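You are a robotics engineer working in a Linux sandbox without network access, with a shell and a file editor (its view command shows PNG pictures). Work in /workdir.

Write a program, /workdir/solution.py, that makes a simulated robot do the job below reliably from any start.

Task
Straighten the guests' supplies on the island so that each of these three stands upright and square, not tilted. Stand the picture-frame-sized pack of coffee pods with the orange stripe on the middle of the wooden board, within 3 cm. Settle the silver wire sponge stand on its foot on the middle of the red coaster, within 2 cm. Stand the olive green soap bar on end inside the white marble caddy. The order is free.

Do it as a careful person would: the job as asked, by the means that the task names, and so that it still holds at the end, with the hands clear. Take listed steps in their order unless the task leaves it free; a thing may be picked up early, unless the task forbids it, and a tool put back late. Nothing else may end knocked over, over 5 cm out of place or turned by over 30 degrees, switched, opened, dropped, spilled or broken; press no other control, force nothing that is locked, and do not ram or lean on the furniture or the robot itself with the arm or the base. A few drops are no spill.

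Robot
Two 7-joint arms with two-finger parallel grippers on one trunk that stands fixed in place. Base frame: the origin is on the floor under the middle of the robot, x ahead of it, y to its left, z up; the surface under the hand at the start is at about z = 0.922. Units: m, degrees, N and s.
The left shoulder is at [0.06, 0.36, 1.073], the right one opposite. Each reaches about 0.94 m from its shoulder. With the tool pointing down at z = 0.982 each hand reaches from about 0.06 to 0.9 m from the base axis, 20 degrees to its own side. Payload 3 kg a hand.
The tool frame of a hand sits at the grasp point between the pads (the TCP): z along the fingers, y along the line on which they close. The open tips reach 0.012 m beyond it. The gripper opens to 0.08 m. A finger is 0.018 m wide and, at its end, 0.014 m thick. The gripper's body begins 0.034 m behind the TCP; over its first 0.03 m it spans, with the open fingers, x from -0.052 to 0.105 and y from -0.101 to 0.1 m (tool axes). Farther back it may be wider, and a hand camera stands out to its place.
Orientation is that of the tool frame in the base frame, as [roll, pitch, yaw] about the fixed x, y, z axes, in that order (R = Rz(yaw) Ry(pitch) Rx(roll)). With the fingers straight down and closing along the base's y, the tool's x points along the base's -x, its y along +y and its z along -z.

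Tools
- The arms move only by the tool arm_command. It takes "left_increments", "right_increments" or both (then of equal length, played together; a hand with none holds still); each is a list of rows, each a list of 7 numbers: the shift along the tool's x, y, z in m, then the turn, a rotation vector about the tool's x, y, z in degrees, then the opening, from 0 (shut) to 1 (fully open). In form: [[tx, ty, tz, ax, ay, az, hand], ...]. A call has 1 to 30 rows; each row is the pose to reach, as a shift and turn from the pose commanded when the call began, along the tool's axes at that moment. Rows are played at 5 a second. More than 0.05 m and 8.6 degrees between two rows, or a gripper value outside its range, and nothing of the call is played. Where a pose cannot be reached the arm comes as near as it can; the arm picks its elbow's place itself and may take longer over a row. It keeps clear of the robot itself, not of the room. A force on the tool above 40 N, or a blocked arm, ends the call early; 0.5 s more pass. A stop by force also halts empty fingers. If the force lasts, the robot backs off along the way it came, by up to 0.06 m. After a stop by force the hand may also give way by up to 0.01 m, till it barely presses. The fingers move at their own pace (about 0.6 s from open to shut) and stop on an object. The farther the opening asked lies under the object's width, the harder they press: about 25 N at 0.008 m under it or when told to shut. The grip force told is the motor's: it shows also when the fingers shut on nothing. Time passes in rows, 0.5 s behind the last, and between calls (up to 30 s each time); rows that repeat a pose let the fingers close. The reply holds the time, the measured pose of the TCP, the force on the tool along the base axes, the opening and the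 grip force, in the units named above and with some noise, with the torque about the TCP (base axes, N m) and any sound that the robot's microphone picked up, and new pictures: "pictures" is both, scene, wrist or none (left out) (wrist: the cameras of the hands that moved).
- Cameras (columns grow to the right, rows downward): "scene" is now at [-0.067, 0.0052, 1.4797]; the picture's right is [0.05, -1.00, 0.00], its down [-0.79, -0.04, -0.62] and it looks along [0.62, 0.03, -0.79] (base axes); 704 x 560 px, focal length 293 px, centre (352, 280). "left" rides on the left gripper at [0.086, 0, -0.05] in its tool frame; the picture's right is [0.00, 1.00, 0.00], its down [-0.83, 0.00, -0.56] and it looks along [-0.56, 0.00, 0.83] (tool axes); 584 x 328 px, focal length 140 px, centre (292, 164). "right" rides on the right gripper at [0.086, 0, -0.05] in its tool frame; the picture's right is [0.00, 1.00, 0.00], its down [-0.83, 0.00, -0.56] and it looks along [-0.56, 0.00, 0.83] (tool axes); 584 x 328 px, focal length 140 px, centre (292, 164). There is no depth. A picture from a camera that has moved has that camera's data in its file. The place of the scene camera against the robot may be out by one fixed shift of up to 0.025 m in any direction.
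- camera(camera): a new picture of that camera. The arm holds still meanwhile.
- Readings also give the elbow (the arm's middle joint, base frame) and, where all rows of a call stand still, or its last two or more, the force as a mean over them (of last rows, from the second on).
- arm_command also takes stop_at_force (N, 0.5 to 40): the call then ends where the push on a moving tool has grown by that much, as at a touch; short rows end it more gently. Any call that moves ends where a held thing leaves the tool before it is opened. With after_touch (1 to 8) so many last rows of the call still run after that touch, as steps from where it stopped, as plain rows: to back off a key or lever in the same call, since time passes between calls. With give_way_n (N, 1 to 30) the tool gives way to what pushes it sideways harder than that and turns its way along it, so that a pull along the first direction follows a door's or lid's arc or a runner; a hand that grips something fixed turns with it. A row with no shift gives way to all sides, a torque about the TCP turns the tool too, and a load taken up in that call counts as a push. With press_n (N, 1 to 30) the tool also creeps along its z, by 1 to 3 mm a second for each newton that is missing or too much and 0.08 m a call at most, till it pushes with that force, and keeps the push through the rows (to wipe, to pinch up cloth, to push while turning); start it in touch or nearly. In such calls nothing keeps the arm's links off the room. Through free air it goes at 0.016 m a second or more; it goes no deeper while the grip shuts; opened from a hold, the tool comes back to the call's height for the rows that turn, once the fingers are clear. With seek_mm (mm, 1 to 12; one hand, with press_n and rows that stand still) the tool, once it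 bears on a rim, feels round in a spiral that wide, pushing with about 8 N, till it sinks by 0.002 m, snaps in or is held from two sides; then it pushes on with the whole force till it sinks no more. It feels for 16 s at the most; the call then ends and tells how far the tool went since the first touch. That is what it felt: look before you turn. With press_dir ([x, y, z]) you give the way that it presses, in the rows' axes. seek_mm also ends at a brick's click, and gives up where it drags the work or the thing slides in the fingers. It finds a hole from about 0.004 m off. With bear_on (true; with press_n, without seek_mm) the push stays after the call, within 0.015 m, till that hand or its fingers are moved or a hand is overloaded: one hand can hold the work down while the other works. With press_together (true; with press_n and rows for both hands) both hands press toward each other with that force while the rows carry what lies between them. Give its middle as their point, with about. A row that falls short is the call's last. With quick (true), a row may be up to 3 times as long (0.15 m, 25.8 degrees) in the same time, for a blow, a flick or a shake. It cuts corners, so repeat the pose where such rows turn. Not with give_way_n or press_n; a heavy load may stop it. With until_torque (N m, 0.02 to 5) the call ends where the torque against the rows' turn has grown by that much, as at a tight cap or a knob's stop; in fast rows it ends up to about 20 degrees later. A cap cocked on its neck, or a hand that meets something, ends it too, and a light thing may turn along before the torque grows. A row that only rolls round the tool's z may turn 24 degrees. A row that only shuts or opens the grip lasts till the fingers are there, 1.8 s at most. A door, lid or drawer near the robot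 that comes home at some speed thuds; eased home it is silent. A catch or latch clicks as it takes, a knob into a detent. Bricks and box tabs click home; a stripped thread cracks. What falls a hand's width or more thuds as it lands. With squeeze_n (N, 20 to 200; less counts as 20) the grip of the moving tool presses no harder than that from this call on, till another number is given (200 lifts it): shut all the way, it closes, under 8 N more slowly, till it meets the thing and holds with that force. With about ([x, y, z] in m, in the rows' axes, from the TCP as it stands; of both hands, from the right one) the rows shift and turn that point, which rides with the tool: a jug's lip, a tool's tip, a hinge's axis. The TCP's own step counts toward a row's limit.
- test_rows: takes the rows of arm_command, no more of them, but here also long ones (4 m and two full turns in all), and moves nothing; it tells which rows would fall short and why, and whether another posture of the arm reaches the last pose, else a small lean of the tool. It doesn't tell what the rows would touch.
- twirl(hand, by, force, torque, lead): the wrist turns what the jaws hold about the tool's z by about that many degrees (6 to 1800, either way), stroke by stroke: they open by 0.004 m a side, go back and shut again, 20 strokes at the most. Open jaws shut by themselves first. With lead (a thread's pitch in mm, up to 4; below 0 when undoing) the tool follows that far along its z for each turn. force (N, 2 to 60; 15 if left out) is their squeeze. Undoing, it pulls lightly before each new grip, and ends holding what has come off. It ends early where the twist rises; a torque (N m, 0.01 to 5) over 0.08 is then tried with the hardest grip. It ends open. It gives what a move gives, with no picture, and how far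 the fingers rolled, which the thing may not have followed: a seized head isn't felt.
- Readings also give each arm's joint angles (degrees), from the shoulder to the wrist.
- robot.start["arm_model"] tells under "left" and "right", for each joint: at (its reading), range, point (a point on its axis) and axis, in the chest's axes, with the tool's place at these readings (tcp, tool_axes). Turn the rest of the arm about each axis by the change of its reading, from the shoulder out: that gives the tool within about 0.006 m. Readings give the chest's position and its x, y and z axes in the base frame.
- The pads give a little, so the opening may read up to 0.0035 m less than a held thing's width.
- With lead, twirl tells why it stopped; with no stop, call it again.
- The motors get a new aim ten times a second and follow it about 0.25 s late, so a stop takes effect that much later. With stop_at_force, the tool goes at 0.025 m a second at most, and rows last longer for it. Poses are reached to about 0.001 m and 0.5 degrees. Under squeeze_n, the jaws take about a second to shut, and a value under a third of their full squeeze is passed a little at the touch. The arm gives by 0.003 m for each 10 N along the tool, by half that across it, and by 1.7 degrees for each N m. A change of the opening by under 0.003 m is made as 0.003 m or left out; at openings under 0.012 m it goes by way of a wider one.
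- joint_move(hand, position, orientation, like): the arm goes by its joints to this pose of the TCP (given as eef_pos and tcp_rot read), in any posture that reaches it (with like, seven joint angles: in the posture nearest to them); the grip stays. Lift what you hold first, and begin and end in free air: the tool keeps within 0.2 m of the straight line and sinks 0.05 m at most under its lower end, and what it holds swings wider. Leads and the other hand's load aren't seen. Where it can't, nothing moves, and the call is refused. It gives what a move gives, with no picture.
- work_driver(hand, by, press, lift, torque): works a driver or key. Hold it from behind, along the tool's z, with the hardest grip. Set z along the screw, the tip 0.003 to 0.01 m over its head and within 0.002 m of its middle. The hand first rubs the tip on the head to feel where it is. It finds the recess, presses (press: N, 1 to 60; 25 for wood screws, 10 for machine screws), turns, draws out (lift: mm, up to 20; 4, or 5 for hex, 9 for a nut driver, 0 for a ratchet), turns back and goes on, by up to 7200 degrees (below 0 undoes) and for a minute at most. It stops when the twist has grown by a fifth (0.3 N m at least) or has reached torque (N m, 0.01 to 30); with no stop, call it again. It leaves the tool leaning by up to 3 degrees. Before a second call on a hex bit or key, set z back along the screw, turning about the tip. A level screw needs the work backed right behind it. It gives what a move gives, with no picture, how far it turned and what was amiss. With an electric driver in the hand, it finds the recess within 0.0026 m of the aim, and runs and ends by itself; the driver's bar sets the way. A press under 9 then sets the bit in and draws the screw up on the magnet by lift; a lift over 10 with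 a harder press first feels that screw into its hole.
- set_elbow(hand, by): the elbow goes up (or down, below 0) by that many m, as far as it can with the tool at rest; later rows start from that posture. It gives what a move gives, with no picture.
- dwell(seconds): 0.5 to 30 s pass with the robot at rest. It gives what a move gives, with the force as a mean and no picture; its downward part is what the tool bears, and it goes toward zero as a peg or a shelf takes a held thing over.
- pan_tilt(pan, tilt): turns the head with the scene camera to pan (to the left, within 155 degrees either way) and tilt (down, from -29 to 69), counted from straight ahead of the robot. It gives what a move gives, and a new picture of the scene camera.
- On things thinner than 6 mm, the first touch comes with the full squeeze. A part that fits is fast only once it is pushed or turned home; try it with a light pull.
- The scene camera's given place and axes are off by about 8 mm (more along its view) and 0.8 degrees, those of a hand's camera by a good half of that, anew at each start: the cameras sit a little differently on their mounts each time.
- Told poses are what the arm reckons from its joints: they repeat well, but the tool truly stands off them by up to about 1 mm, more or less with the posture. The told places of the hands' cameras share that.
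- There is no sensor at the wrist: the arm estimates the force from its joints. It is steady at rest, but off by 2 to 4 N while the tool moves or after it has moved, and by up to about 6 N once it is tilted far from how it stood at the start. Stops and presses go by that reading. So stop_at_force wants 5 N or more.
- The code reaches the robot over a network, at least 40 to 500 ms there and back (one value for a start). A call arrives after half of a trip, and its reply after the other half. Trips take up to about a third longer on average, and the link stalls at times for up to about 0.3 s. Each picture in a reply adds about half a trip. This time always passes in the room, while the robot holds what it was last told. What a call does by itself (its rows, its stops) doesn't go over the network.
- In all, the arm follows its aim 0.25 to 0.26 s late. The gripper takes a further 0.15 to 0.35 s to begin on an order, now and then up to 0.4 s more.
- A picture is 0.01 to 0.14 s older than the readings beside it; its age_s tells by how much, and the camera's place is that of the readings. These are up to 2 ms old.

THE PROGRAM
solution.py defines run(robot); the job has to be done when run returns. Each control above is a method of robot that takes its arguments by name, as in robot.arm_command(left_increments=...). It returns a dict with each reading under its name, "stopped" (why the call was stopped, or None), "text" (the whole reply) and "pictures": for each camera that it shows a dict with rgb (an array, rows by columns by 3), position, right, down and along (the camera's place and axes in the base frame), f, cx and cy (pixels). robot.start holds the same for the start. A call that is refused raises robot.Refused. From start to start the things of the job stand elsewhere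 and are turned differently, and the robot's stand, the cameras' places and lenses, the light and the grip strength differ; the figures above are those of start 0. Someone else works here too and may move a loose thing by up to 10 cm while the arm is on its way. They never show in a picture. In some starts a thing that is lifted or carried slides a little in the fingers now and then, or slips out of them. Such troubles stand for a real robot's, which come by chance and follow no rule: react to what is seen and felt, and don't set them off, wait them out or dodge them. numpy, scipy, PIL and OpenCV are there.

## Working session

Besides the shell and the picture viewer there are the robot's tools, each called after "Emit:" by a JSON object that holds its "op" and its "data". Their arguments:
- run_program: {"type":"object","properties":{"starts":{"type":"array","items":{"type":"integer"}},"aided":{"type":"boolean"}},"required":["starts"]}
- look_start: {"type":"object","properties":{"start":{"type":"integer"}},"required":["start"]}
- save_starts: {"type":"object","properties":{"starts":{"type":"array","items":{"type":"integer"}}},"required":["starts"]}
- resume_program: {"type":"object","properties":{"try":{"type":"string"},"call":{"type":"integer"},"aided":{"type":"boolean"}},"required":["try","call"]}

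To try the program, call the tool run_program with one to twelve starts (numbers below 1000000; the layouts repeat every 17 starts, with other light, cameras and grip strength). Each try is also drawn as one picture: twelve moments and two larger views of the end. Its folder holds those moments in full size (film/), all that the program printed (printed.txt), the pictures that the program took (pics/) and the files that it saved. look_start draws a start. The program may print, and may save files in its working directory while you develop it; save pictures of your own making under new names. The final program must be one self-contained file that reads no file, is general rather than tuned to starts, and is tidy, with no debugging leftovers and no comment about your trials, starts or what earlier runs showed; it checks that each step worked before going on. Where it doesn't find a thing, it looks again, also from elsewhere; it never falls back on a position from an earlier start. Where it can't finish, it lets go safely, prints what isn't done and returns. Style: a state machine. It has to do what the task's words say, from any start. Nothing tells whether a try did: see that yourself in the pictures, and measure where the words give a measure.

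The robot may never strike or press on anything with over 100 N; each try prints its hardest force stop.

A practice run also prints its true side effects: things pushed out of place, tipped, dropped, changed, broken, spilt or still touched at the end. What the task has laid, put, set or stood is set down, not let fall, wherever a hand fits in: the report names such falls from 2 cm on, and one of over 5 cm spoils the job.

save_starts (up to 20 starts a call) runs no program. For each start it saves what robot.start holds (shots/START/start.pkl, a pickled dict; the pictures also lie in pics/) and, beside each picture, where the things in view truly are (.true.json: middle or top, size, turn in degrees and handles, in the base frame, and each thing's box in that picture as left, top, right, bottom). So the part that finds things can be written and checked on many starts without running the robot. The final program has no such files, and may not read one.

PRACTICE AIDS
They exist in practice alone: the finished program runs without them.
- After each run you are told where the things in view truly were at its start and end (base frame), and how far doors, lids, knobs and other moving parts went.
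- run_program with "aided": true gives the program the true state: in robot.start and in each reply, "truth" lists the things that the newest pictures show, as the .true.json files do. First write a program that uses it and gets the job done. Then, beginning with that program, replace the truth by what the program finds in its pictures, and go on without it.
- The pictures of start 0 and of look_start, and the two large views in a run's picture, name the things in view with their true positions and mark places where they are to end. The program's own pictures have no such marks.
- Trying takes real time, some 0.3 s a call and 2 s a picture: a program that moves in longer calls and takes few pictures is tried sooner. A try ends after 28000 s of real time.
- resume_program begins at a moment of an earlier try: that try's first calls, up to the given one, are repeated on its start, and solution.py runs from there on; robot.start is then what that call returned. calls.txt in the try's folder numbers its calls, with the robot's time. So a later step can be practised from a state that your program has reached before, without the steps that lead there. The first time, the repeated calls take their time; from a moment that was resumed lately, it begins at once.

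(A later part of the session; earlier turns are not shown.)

View /workdir/dev/m0.png

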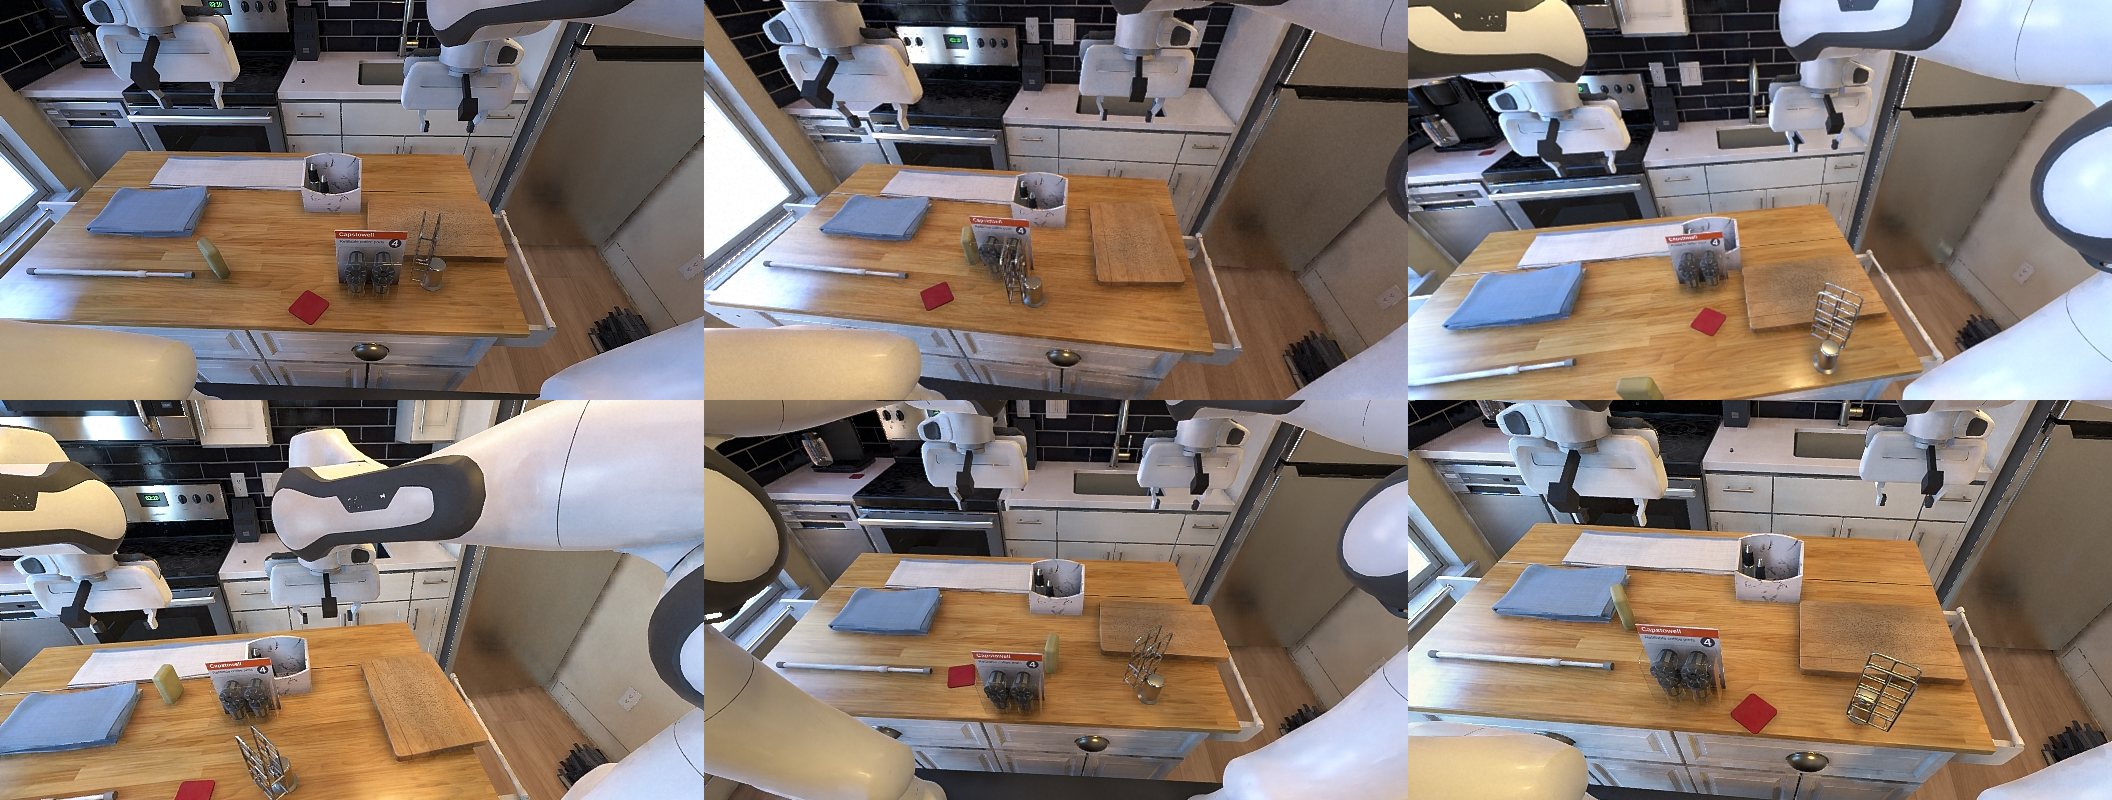

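View /workdir/dev/m1.png

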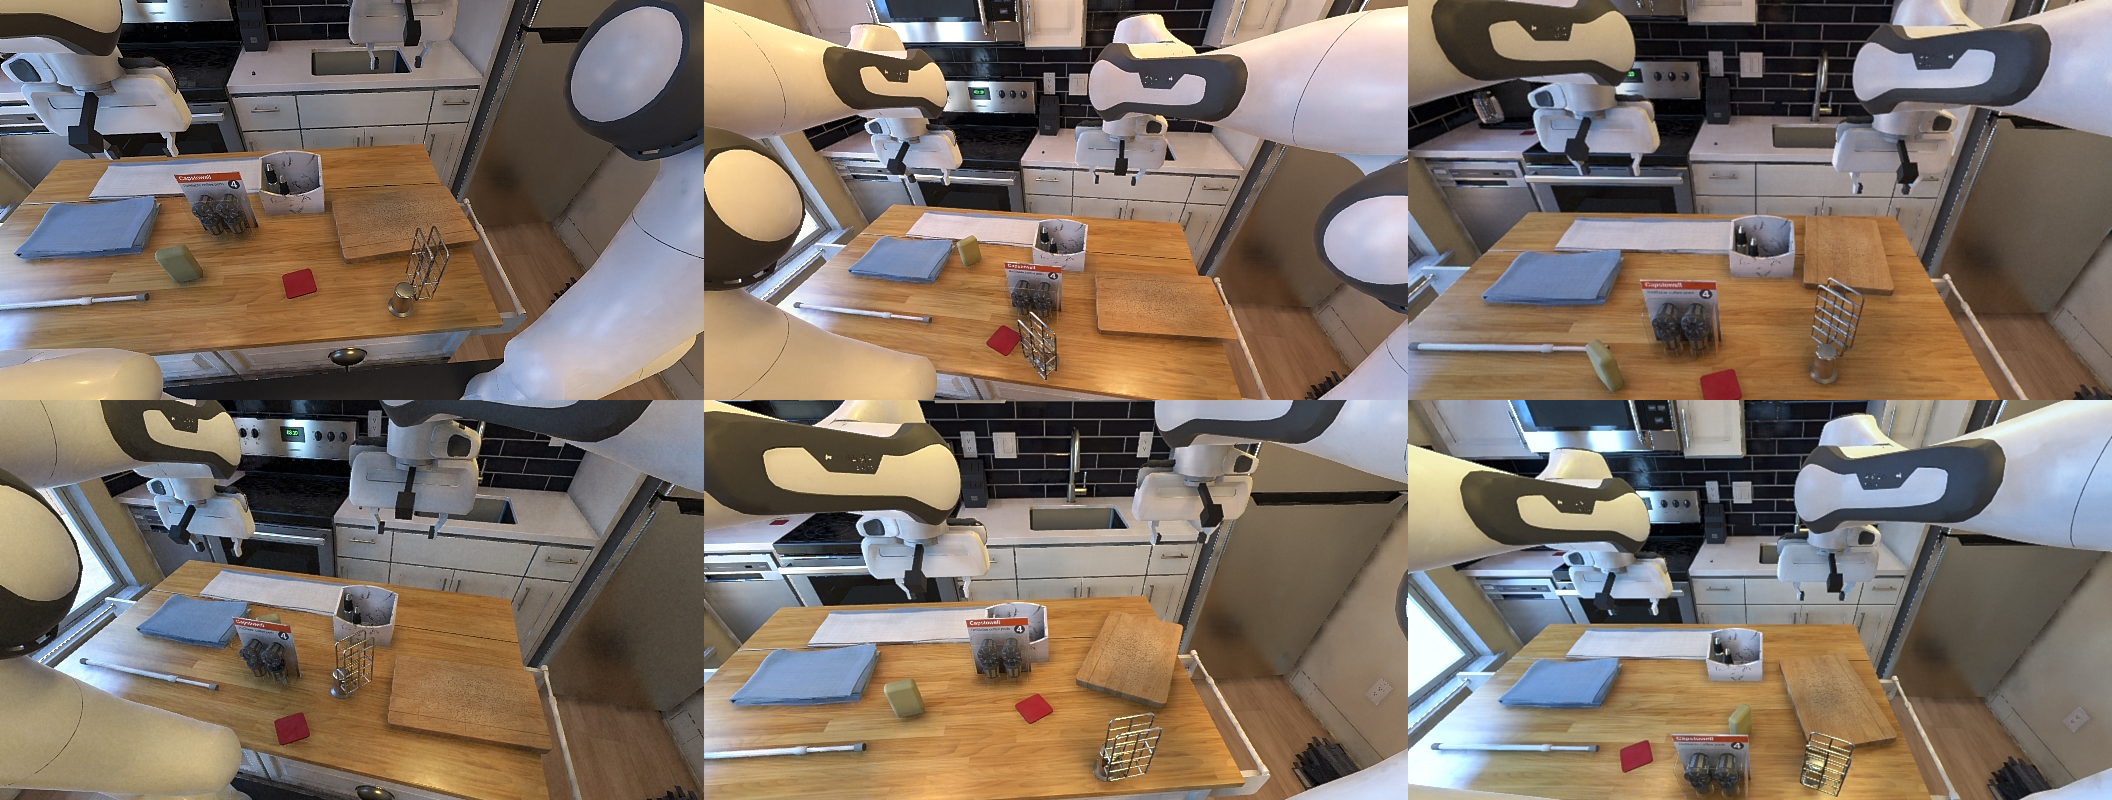

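View /workdir/dev/m2.png

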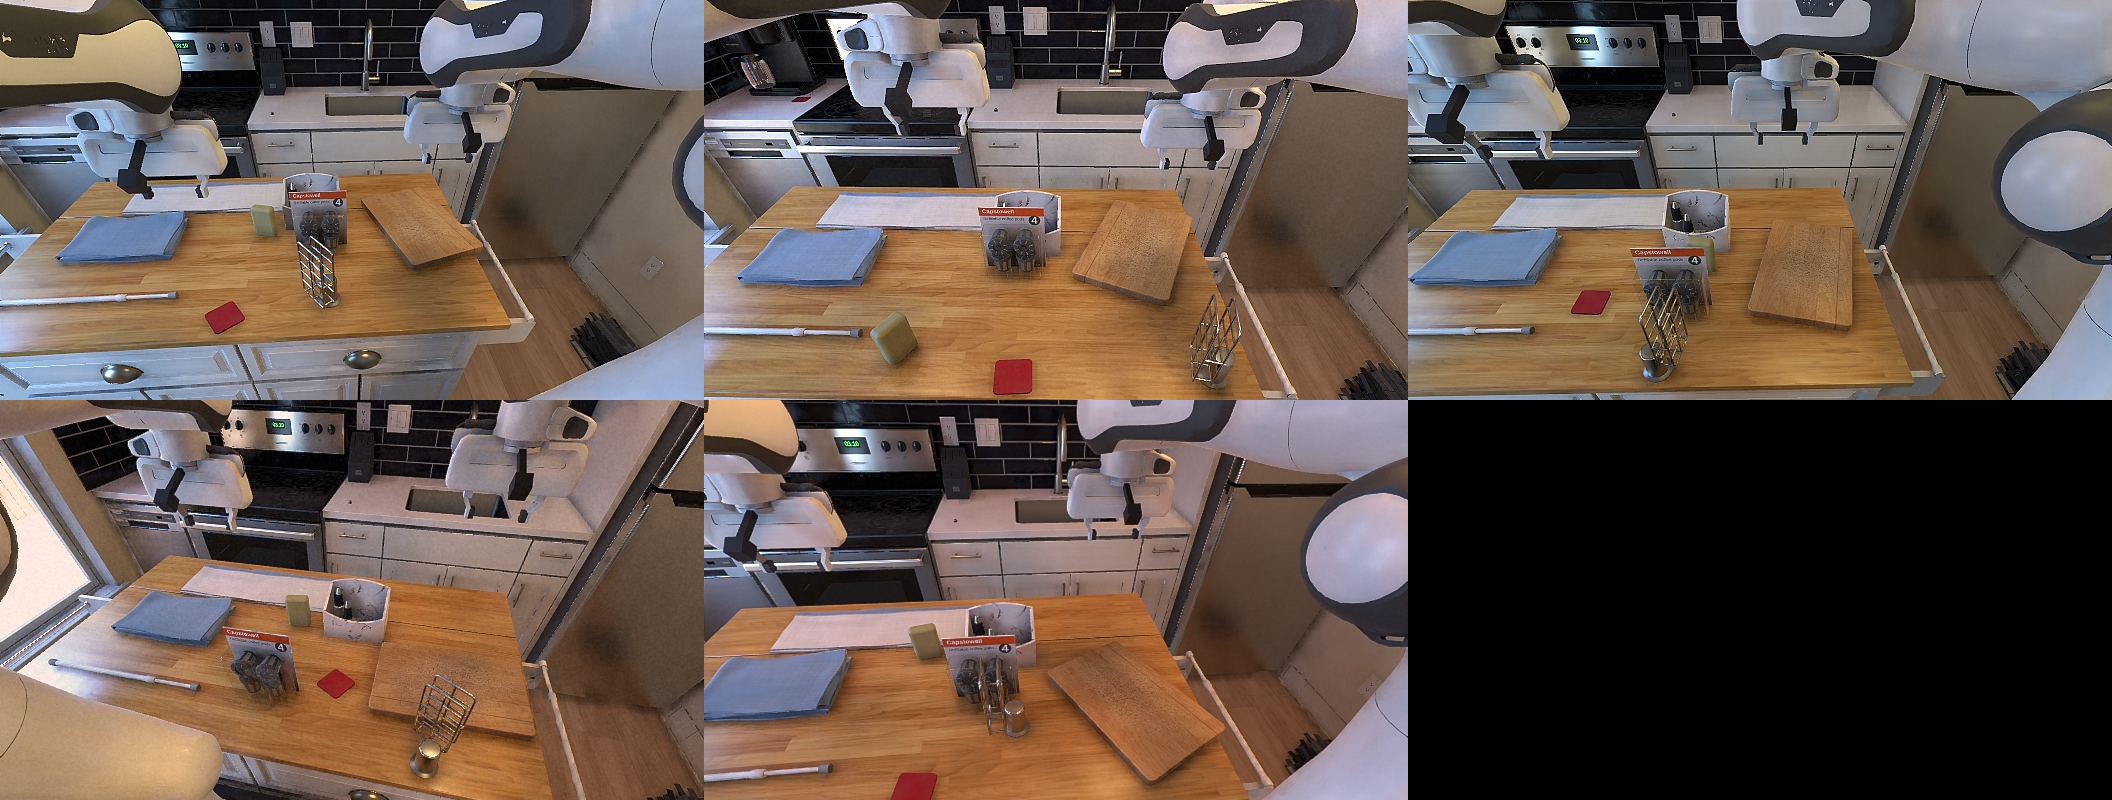

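```bash
cd /workdir; cat > dev/crop.py <<'E'
import json,sys
from PIL import Image
name=sys.argv[1]
im=Image.new('RGB',(6*330,3*400))
for s in range(17):
    for t in json.load(open(f'shots/{s}/pics/000_scene.true.json'))['things']:
        if t['name']==name:
            b=t['box'];cx=(b[0]+b[2])//2;cy=(b[1]+b[3])//2
            c=Image.open(f'shots/{s}/pics/000_scene.png').crop((cx-47,cy-57,cx+47,cy+57)).resize((330,400),Image.LANCZOS)
            im.paste(c,((s%6)*330,(s//6)*400))
im.save('dev/'+sys.argv[2])
E
python3 dev/crop.py "wire sponge stand" c1.png; python3 dev/crop.py "pack of refillable pods" c2.png;  python3 dev/crop.py "marble caddy" c3.png
```

```text
(no output)
```

View /workdir/dev/c1.png

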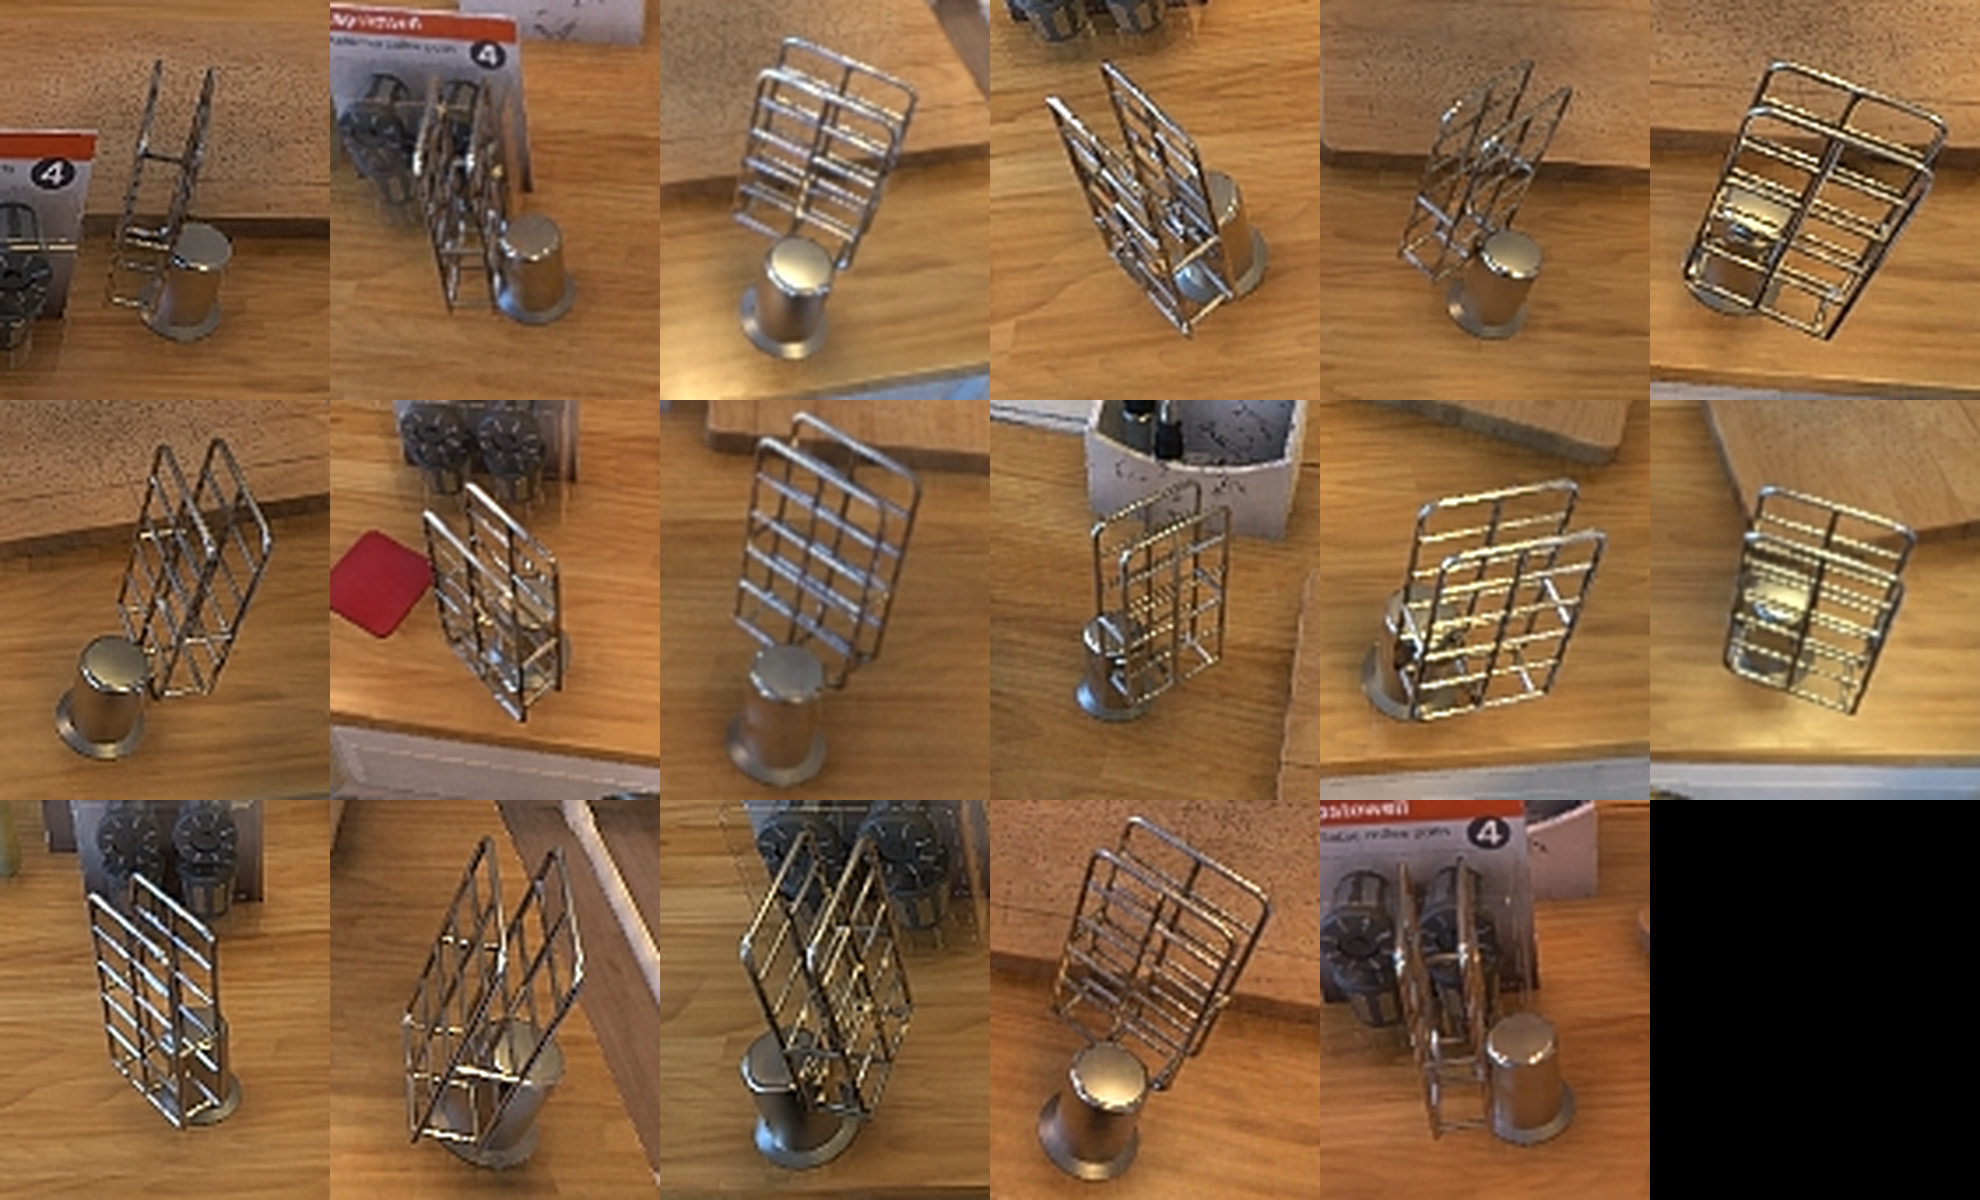

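View /workdir/dev/c2.png

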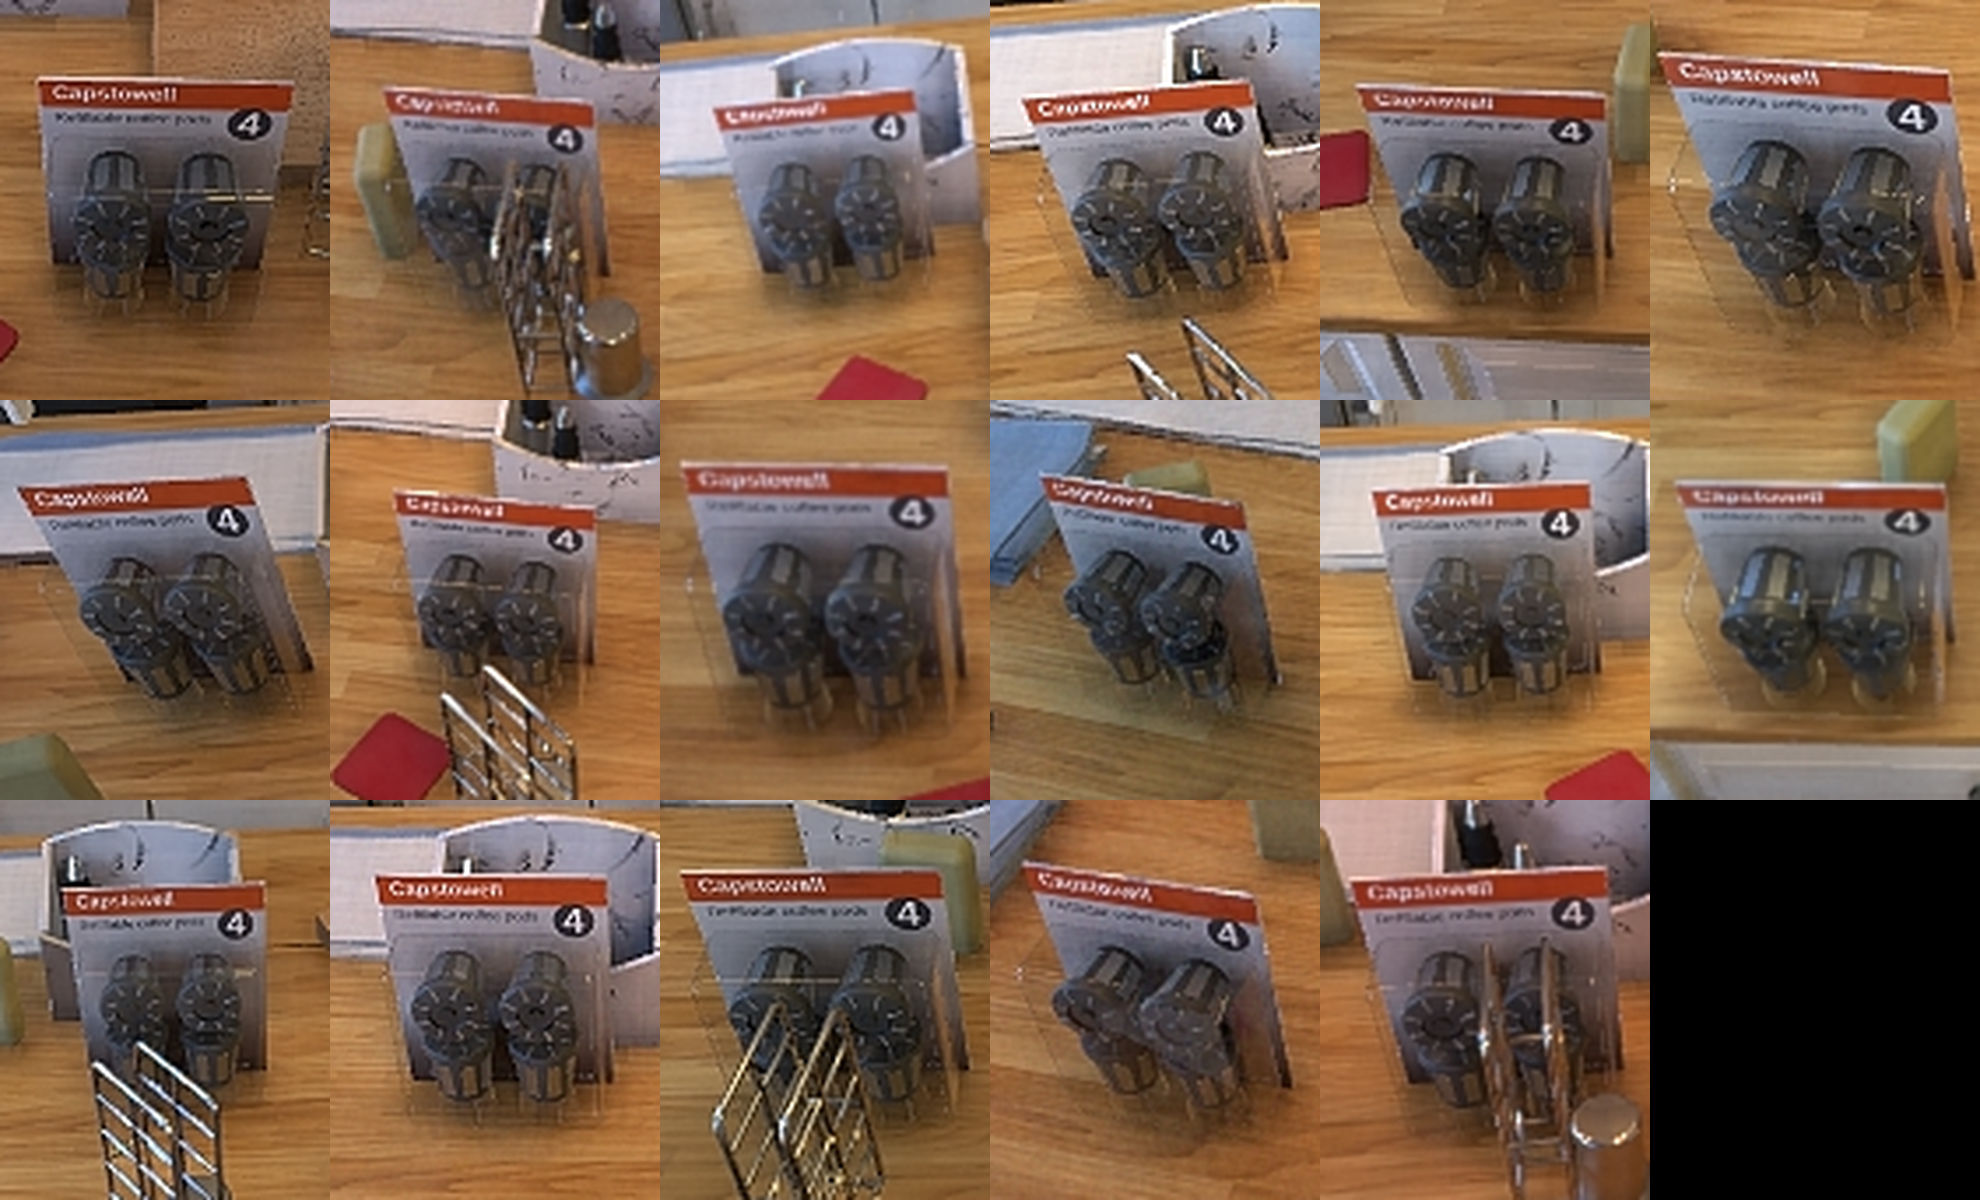

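View /workdir/dev/c3.png

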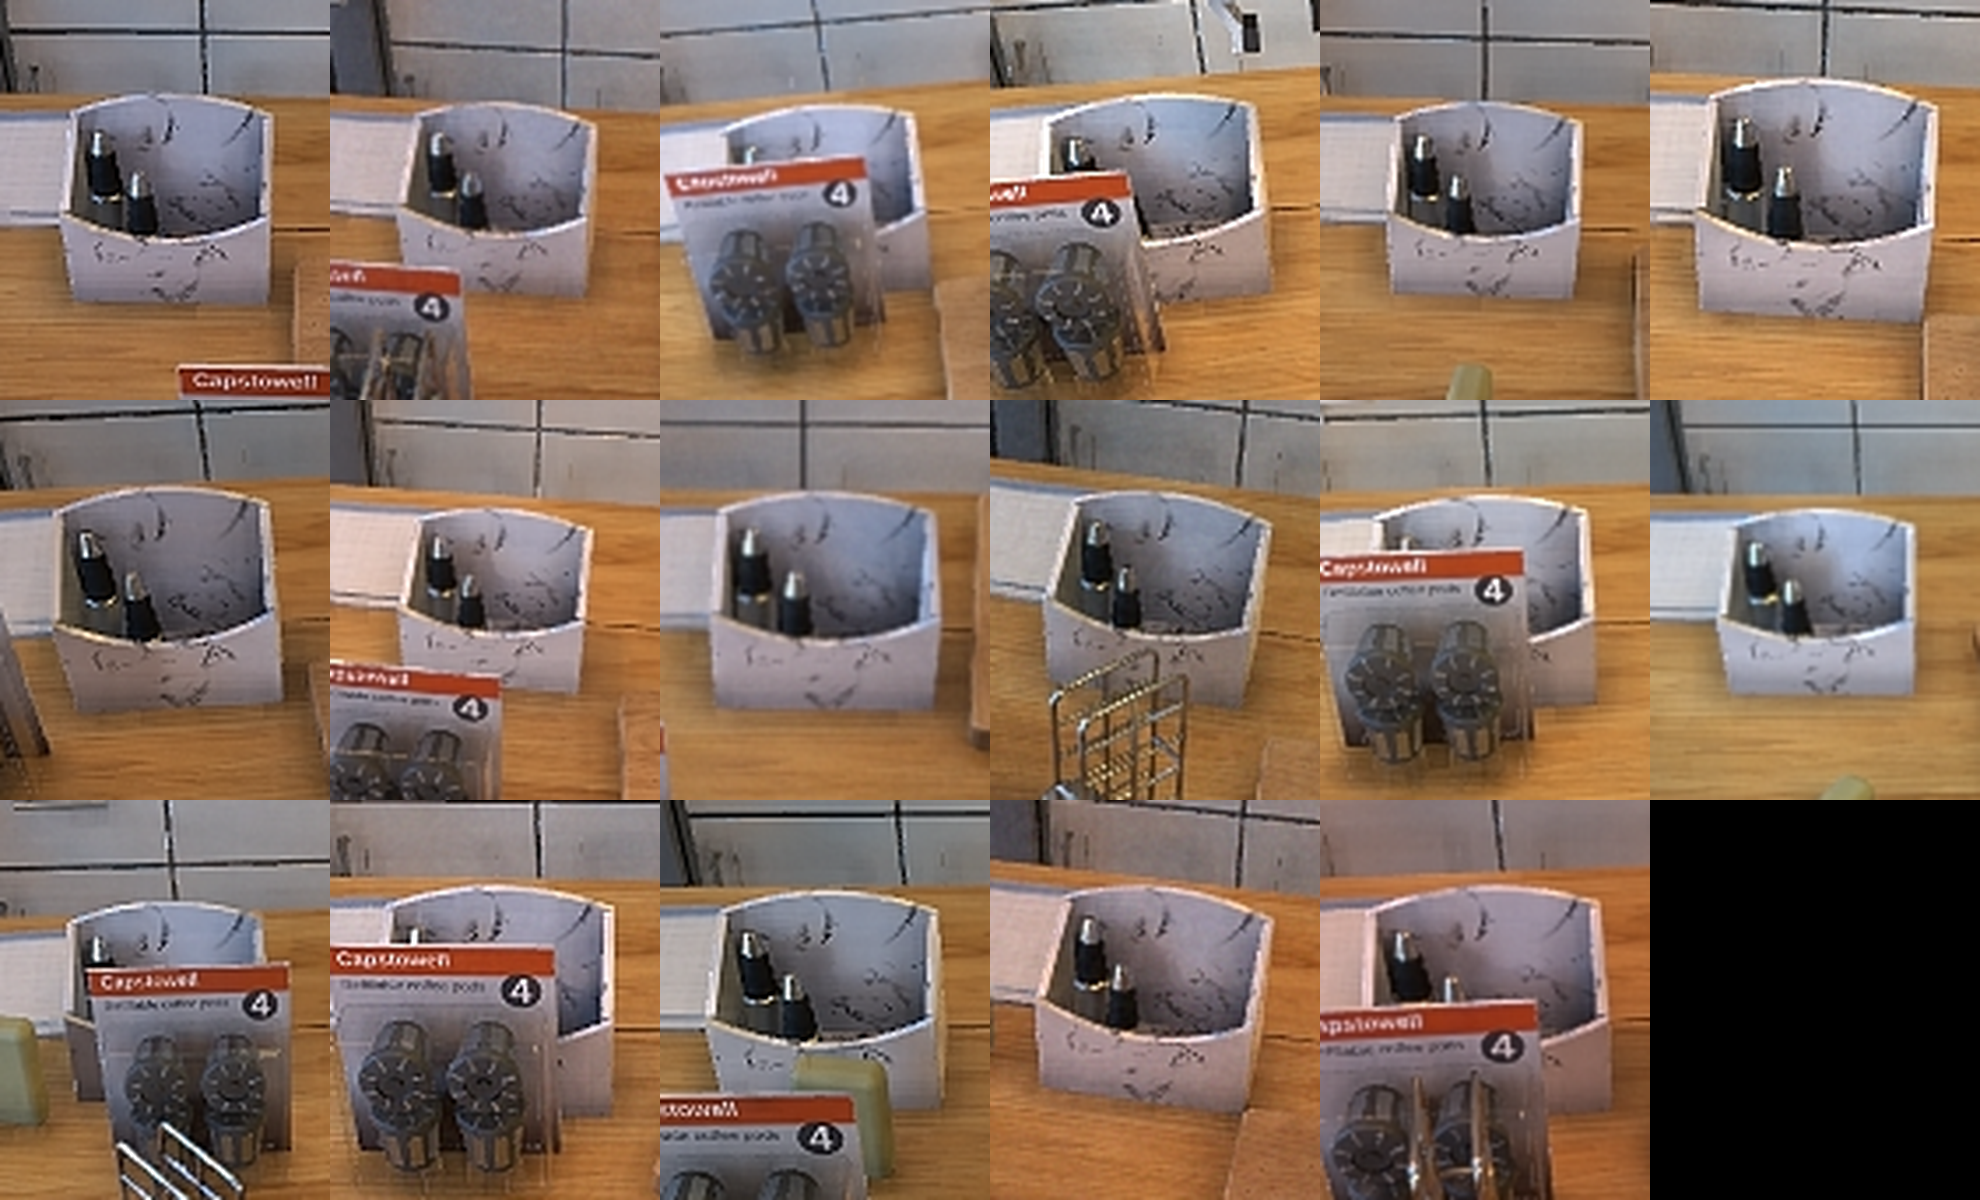

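```bash
cd /workdir; cat > dev/base.py <<'E'
import numpy as np, pickle, os, sys, time
from scipy.spatial.transform import Rotation as Rot
def Rz(d): return Rot.from_euler('z',d,degrees=True).as_matrix()
def Ry(d): return Rot.from_euler('y',d,degrees=True).as_matrix()
def Rx(d): return Rot.from_euler('x',d,degrees=True).as_matrix()
DOWN=np.diag([-1.,1,-1])
class X:
    def __init__(s,robot):
        s.r=robot; s.last=robot.start; s.log=[robot.start]; s.open={'left':1.,'right':1.}; s.T={}; s.note(robot.start)
    def note(s,r):
        if 'left_eef_pos' in r: s.last=r
        t=r.get('truth')
        if t:
            if isinstance(t,dict): t=t.get('things',t)
            for k in t: s.T[k['name']]=k
        return r
    def pose(s,h): return np.array(s.last[h+'_eef_pos']),Rot.from_euler('xyz',s.last[h+'_tcp_rot'],degrees=True).as_matrix()
    def move(s,h,p=None,R=None,o=None,step=0.04,turn=8,hold=0,**k):
        if o is not None: s.open[h]=o
        p0,R0=s.pose(h)
        p=p0 if p is None else np.array(p,float); R=R0 if R is None else R
        while True:
            p0,R0=s.pose(h)
            d=R0.T@(p-p0); w=Rot.from_matrix(R0.T@R).as_rotvec(degrees=True)
            n=max(1,int(np.ceil(max(np.linalg.norm(d)/step,np.linalg.norm(w)/turn))))
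            rows=[[*map(float,d*i/n),*map(float,w*i/n),s.open[h]] for i in list(range(1,n+1))+[n]*hold]
            r=s.note(s.r.arm_command(**{h+'_increments':rows[:30]},**k))
            if r['stopped']: print('STOP',r['stopped'])
            if n<=30 or r['stopped']: break
        e=np.linalg.norm(s.pose(h)[0]-p)
        if e>0.004: print('short',e,r['text'])
        return r
    def pic(s,c,tag=''):
        r=s.note(s.r.camera(camera=c)); q=dict(s.last); q.update(r); q['tag']=tag; s.log.append(q); return r
    def save(s): pickle.dump(s.log,open('log.pkl','wb'))
    def view(s,h,target,dist,yaw,elev,tag=''):
        # camera looks at target, heading yaw, depression elev
        R=Rz(yaw)@Ry(elev-56)@DOWN
        al=R@np.array([-.56,0,.83]); c=np.array(target)-dist*al
        p=c-R@np.array([.086,0,-.05])
        s.move(h,p,R,hold=1); print(tag,p.round(3),s.last[h+'_joint angles']); return s.pic(h,tag)
E
cp dev/base.py solution.py; cat >> solution.py <<'E'
def run(robot):
    x=X(robot); print(os.getcwd(),os.listdir('.'),sys.path, os.cpu_count()); print(type(robot.start.get('truth')))
    T=x.T
    st=np.array(T['wire sponge stand']['centre']); 
    x.move('right',[0.45,-0.2,1.3]); print(x.last['text'])
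    r=x.pic('right'); print(r.keys(), r['text'])
    for yaw in (-13,32,77,122,167):
        x.view('right',st+[0,0,0.03],0.17,yaw,62,'stand')
    x.view('right',st+[0,0,0.03],0.17,77,90,'stand')
    x.view('right',st+[0,0,0.0],0.19,77,25,'stand')
    x.pic('scene')
    x.view('right',st+[0,0,0.03],0.2,77,62,'stand')
    x.view('right',st+[0,0,0.03],0.17,-58,62,'stand')
    pk=np.array(T['pack of refillable pods']['centre'])
    for yaw in (0,90,160):
        x.view('right',pk+[0,0,0.04],0.19,yaw,62,'pack')
    bd=np.array(T['wooden board']['centre'])
    x.view('right',bd,0.33,45,80,'board')
    x.move('right',[0.45,-0.3,1.3],Rz(90)@DOWN)
    x.pic('scene')
    cd=np.array(T['marble caddy']['centre'])
    for yaw,el in ((0,56),(0,85),(-90,56),(-45,70)):
        x.view('left',cd,0.2,yaw,el,'caddy')
    sp=np.array(T['olive soap bar']['centre'])
    x.move('left',[0.45,0.3,1.25])
    for yaw,el in ((-46,56),(44,56)):
        x.view('left',sp,0.18,yaw,el,'soap')
    x.pic('scene')
    x.save()
E
```

```text
(no output)
```

Emit:
{"op": "run_program", "data": {"starts": [0], "aided": true}}

```text
start 0: the program ran to its end; ended at 77 s after 45 calls; force stops 0; side effects: none; picture: runs/002_start0/film.png
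truly, at the start (base frame, m): pack of refillable pods middle [0.319, -0.012, 1.004], turned -90.0 degrees; serving board top [0.527, -0.179, 0.944], turned -90.0 degrees; wire sponge stand middle [0.342, -0.143, 1.014], turned -13.0 degrees; silicone coaster middle [0.274, 0.117, 0.924], turned -32.0 degrees; olive soap bar middle [0.369, 0.342, 0.968], turned -136.0 degrees; marble caddy well top [0.647, 0.091, 0.929], turned -90.0 degrees; wooden board middle [0.527, -0.179, 0.933], turned -90.0 degrees; marble caddy middle [0.647, 0.091, 0.985], turned -90.0 degrees; bottle stopper middle [0.63, 0.112, 0.975], turned -96.0 degrees; bottle stopper middle [0.661, 0.143, 0.983], turned -96.0 degrees; sprung end of the grey-tipped tension rod middle [0.35, 0.467, 0.93], slid to -0.0 (shut 0.0, open 0.05); sprung end of the white-tipped tension rod middle [0.592, -0.419, 0.885], slid to -0.0 (shut 0.0, open 0.05); white-tipped tension rod middle [0.403, -0.419, 0.885], turned 0.0 degrees; hand towel middle [0.575, 0.598, 0.933], its own corners [[0.487, 0.46, 0.925], [0.494, 0.457, 0.93], [0.501, 0.459, 0.936], [0.488, 0.475, 0.941]], 26% lying open; hand towel middle [0.789, 0.399, 0.928], its own corners [[0.701, 0.117, 0.925], [0.704, 0.117, 0.931], [0.707, 0.674, 0.931], [0.705, 0.676, 0.925]], 53% lying open
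truly, at the end (base frame, m): pack of refillable pods middle [0.319, -0.012, 1.004], turned -90.0 degrees; serving board top [0.527, -0.179, 0.944], turned -90.0 degrees; wire sponge stand middle [0.342, -0.143, 1.014], turned -13.0 degrees; silicone coaster middle [0.274, 0.117, 0.924], turned -32.0 degrees; olive soap bar middle [0.369, 0.342, 0.968], turned -136.0 degrees; marble caddy well top [0.647, 0.091, 0.929], turned -90.0 degrees; sprung end of the grey-tipped tension rod middle [0.35, 0.467, 0.93], slid to -0.0 (shut 0.0, open 0.05); grey-tipped tension rod middle [0.35, 0.655, 0.93], turned -90.0 degrees; left island drawer middle [0.381, 0.538, 0.784], slid to 0.0 (shut 0.0, open 0.3); bottle stopper middle [0.63, 0.112, 0.975], turned -96.0 degrees; bottle stopper middle [0.661, 0.143, 0.983], turned -96.0 degrees; hand towel middle [0.575, 0.598, 0.933], its own corners [[0.487, 0.46, 0.925], [0.494, 0.457, 0.93], [0.501, 0.459, 0.936], [0.488, 0.475, 0.941]], 26% lying open; wooden board middle [0.527, -0.179, 0.933], turned -90.0 degrees; marble caddy middle [0.647, 0.091, 0.985], turned -90.0 degrees; white-tipped tension rod middle [0.403, -0.419, 0.885], turned 0.0 degrees
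truly, parts that move: sprung end of the grey-tipped tension rod slides from 0 (shut) to 50 (open) mm: -0 at the start, -0 to -0 on the way, -0 at the end; sprung end of the white-tipped tension rod slides from 0 (shut) to 50 (open) mm: -0 at the start, -0 to -0 on the way, -0 at the end; right island drawer slides from 0 (shut) to 300 (open) mm: 0 at the start, 0 to 0 on the way, 0 at the end; left island drawer slides from 0 (shut) to 300 (open) mm: 0 at the start, 0 to 0 on the way, 0 at the end
]
chest axes: [[1.0, 0.0, -0.0002], [0.0, 1.0, 0.0], [0.0002, 0.0, 1.0]]
head pan, tilt: [3.1, 51.9]
dict_keys(['stopped', 'text', 'taken', 'truth', 'pictures']) taken
stand [ 0.342 -0.143  1.136] [19.1, -35.2, 13.2, 140.9, 12.0, 78.4, 39.9]
stand [ 0.342 -0.143  1.136] [27.9, -32.9, 7.9, 139.5, 4.4, 79.2, 1.2]
stand [ 0.342 -0.143  1.136] [36.7, -33.7, 2.4, 140.6, -2.5, 77.8, -37.9]
stand [ 0.342 -0.143  1.136] [47.0, -36.4, -5.2, 143.2, -9.3, 74.6, -76.6]
stand [ 0.342 -0.143  1.136] [56.6, -40.6, -13.8, 146.1, -14.6, 71.0, -116.8]
stand [ 0.352 -0.101  1.125] [39.3, -10.6, 9.9, 121.1, -13.8, 99.4, -26.6]
stand [ 0.326 -0.214  1.096] [38.1, -63.6, -21.9, 169.1, 5.9, 53.3, -55.5]
stand [ 0.339 -0.156  1.162] [39.1, -35.8, -0.7, 138.3, -4.2, 82.3, -37.4]
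stand [ 0.342 -0.143  1.136] [11.5, -39.4, 18.6, 143.5, 18.2, 75.9, 79.4]
pack [ 0.31  -0.012  1.153] [25.7, -23.3, 22.9, 127.8, 13.3, 78.4, 43.3]
pack [ 0.319 -0.021  1.153] [37.9, -21.3, 14.0, 127.3, 1.6, 78.4, -39.8]
pack [ 0.327 -0.015  1.153] [48.2, -23.5, 5.5, 131.2, -4.0, 70.2, -105.4]
board [ 0.528 -0.178  1.178] [24.5, 4.5, 0.5, 95.0, -8.5, 103.3, -20.5]
caddy [0.621 0.091 1.101] [9.3, 12.3, 18.0, 98.7, -4.0, 69.6, 28.4]
short 0.0056031685403586575 time_s: 56.9
left_eef_pos: [0.675, 0.0913, 1.1001]
left_tcp_rot: [-180.0, -25.9, 179.8]
left_force: [-0.4, -2.7, 3.3]
left_moment: [0.11, -0.28, -0.03]
left_opening: 0.0799
left_grip_force: 0.0
left_joint angles: [15.8, 56.6, 16.4, 25.1, -2.4, 122.8, 26.7]
left_elbow: [0.3499, 0.254, 1.1808]
left hand out of reach, approached as far as the arm can: row 4 (row 4: the arm is stretched; short by 0.006 m and 3.0 degrees)
right_eef_pos: [0.4493, -0.2997, 1.2994]
right_tcp_rot: [-179.9, 0.4, -90.4]
right_force: [0.5, 0.2, 1.1]
right_moment: [0.01, 0.09, -0.01]
right_opening: 0.0799
right_grip_force: 0.1
right_joint angles: [25.9, -27.8, -12.3, 112.1, -5.4, 95.0, -75.1]
right_elbow: [-0.0011, -0.4089, 1.3901]
left joints allow a turn about the tool's z of: [240.0, -90.0]
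chest position: [-0.0002, 0.0001, 1.073]
chest axes: [[1.0, 0.0, 0.0003], [0.0, 1.0, -0.0001], [-0.0003, 0.0001, 1.0]]
head pan, tilt: [3.1, 51.9]
caddy [0.68  0.091 1.099] [15.8, 56.6, 16.4, 25.1, -2.4, 122.8, 26.7]
caddy [0.647 0.117 1.101] [-2.8, 16.2, 28.8, 94.9, -8.3, 71.5, -62.0]
caddy [0.649 0.089 1.104] [10.0, 28.2, 22.1, 74.2, -13.6, 92.8, -13.4]
soap [0.359 0.353 1.067] [-1.1, -46.9, 2.3, 159.9, 1.8, 66.9, -46.2]
soap [0.358 0.332 1.067] [-20.0, -50.6, 22.9, 159.3, 18.5, 70.0, 32.0]
```

```bash
cd /workdir; ls runs/002_start0 runs/002_start0/pics; head -c 900 runs/002_start0/printed.txt; cat > dev/mont.py <<'E'
import sys,glob
from PIL import Image, ImageDraw
out=sys.argv[1]; cols=int(sys.argv[2]); sc=float(sys.argv[3]); fs=sys.argv[4:]
ims=[Image.open(f).convert('RGB') for f in fs]
ims=[i.resize((int(i.width*sc),int(i.height*sc)),Image.LANCZOS) for i in ims]
w=max(i.width for i in ims);h=max(i.height for i in ims)
M=Image.new('RGB',(w*cols,h*((len(ims)+cols-1)//cols)))
for k,i in enumerate(ims):
    ImageDraw.Draw(i).text((3,3),fs[k][-40:],fill=(255,255,0)); M.paste(i,((k%cols)*w,(k//cols)*h))
M.save(out)
E
python3 dev/mont.py dev/a.png 2 1.6 $(ls runs/002_start0/pics/*right.png | sed -n 2,9p)
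```

```text
runs/002_start0:
calls.txt
film
film.png
log.pkl
pics
printed.txt
solution.py

runs/002_start0/pics:
000_left.json
000_left.png
000_right.json
000_right.png
000_scene.json
000_scene.png
002_right.json
002_right.png
004_right.json
004_right.png
007_right.json
007_right.png
009_right.json
009_right.png
012_right.json
012_right.png
014_right.json
014_right.png
017_right.json
017_right.png
019_right.json
019_right.png
020_scene.json
020_scene.png
022_right.json
022_right.png
025_right.json
025_right.png
027_right.json
027_right.png
030_right.json
030_right.png
032_right.json
032_right.png
035_right.json
035_right.png
037_scene.json
037_scene.png
039_left.json
039_left.png
042_left.json
042_left.png
044_left.json
044_left.png
047_left.json
047_left.png
051_left.json
051_left.png
053_left.json
053_left.png
055_scene.json
055_scene.png
<class 'list'>
time_s: 1.5
left_eef_pos: [0.4956, 0.3195, 1.2517]
left_tcp_rot: [-179.9, 0.1, -179.9]
left_force: [-1.0, 0.3, 0.3]
left_moment: [0.06, -0.13, 0.02]
left_opening: 0.0799
left_grip_force: 0.0
left_joint angles: [-0.8, -21.6, 4.8, 114.6, 1.9, 86.8, 3.7]
left_elbow: [0.0199, 0.353, 1.3969]
right_eef_pos: [0.4505, -0.2005, 1.3002]
right_tcp_rot: [179.9, 0.0, 179.9]
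right_force: [1.9, -0.9, 0.4]
right_moment: [0.06, 0.33,
```

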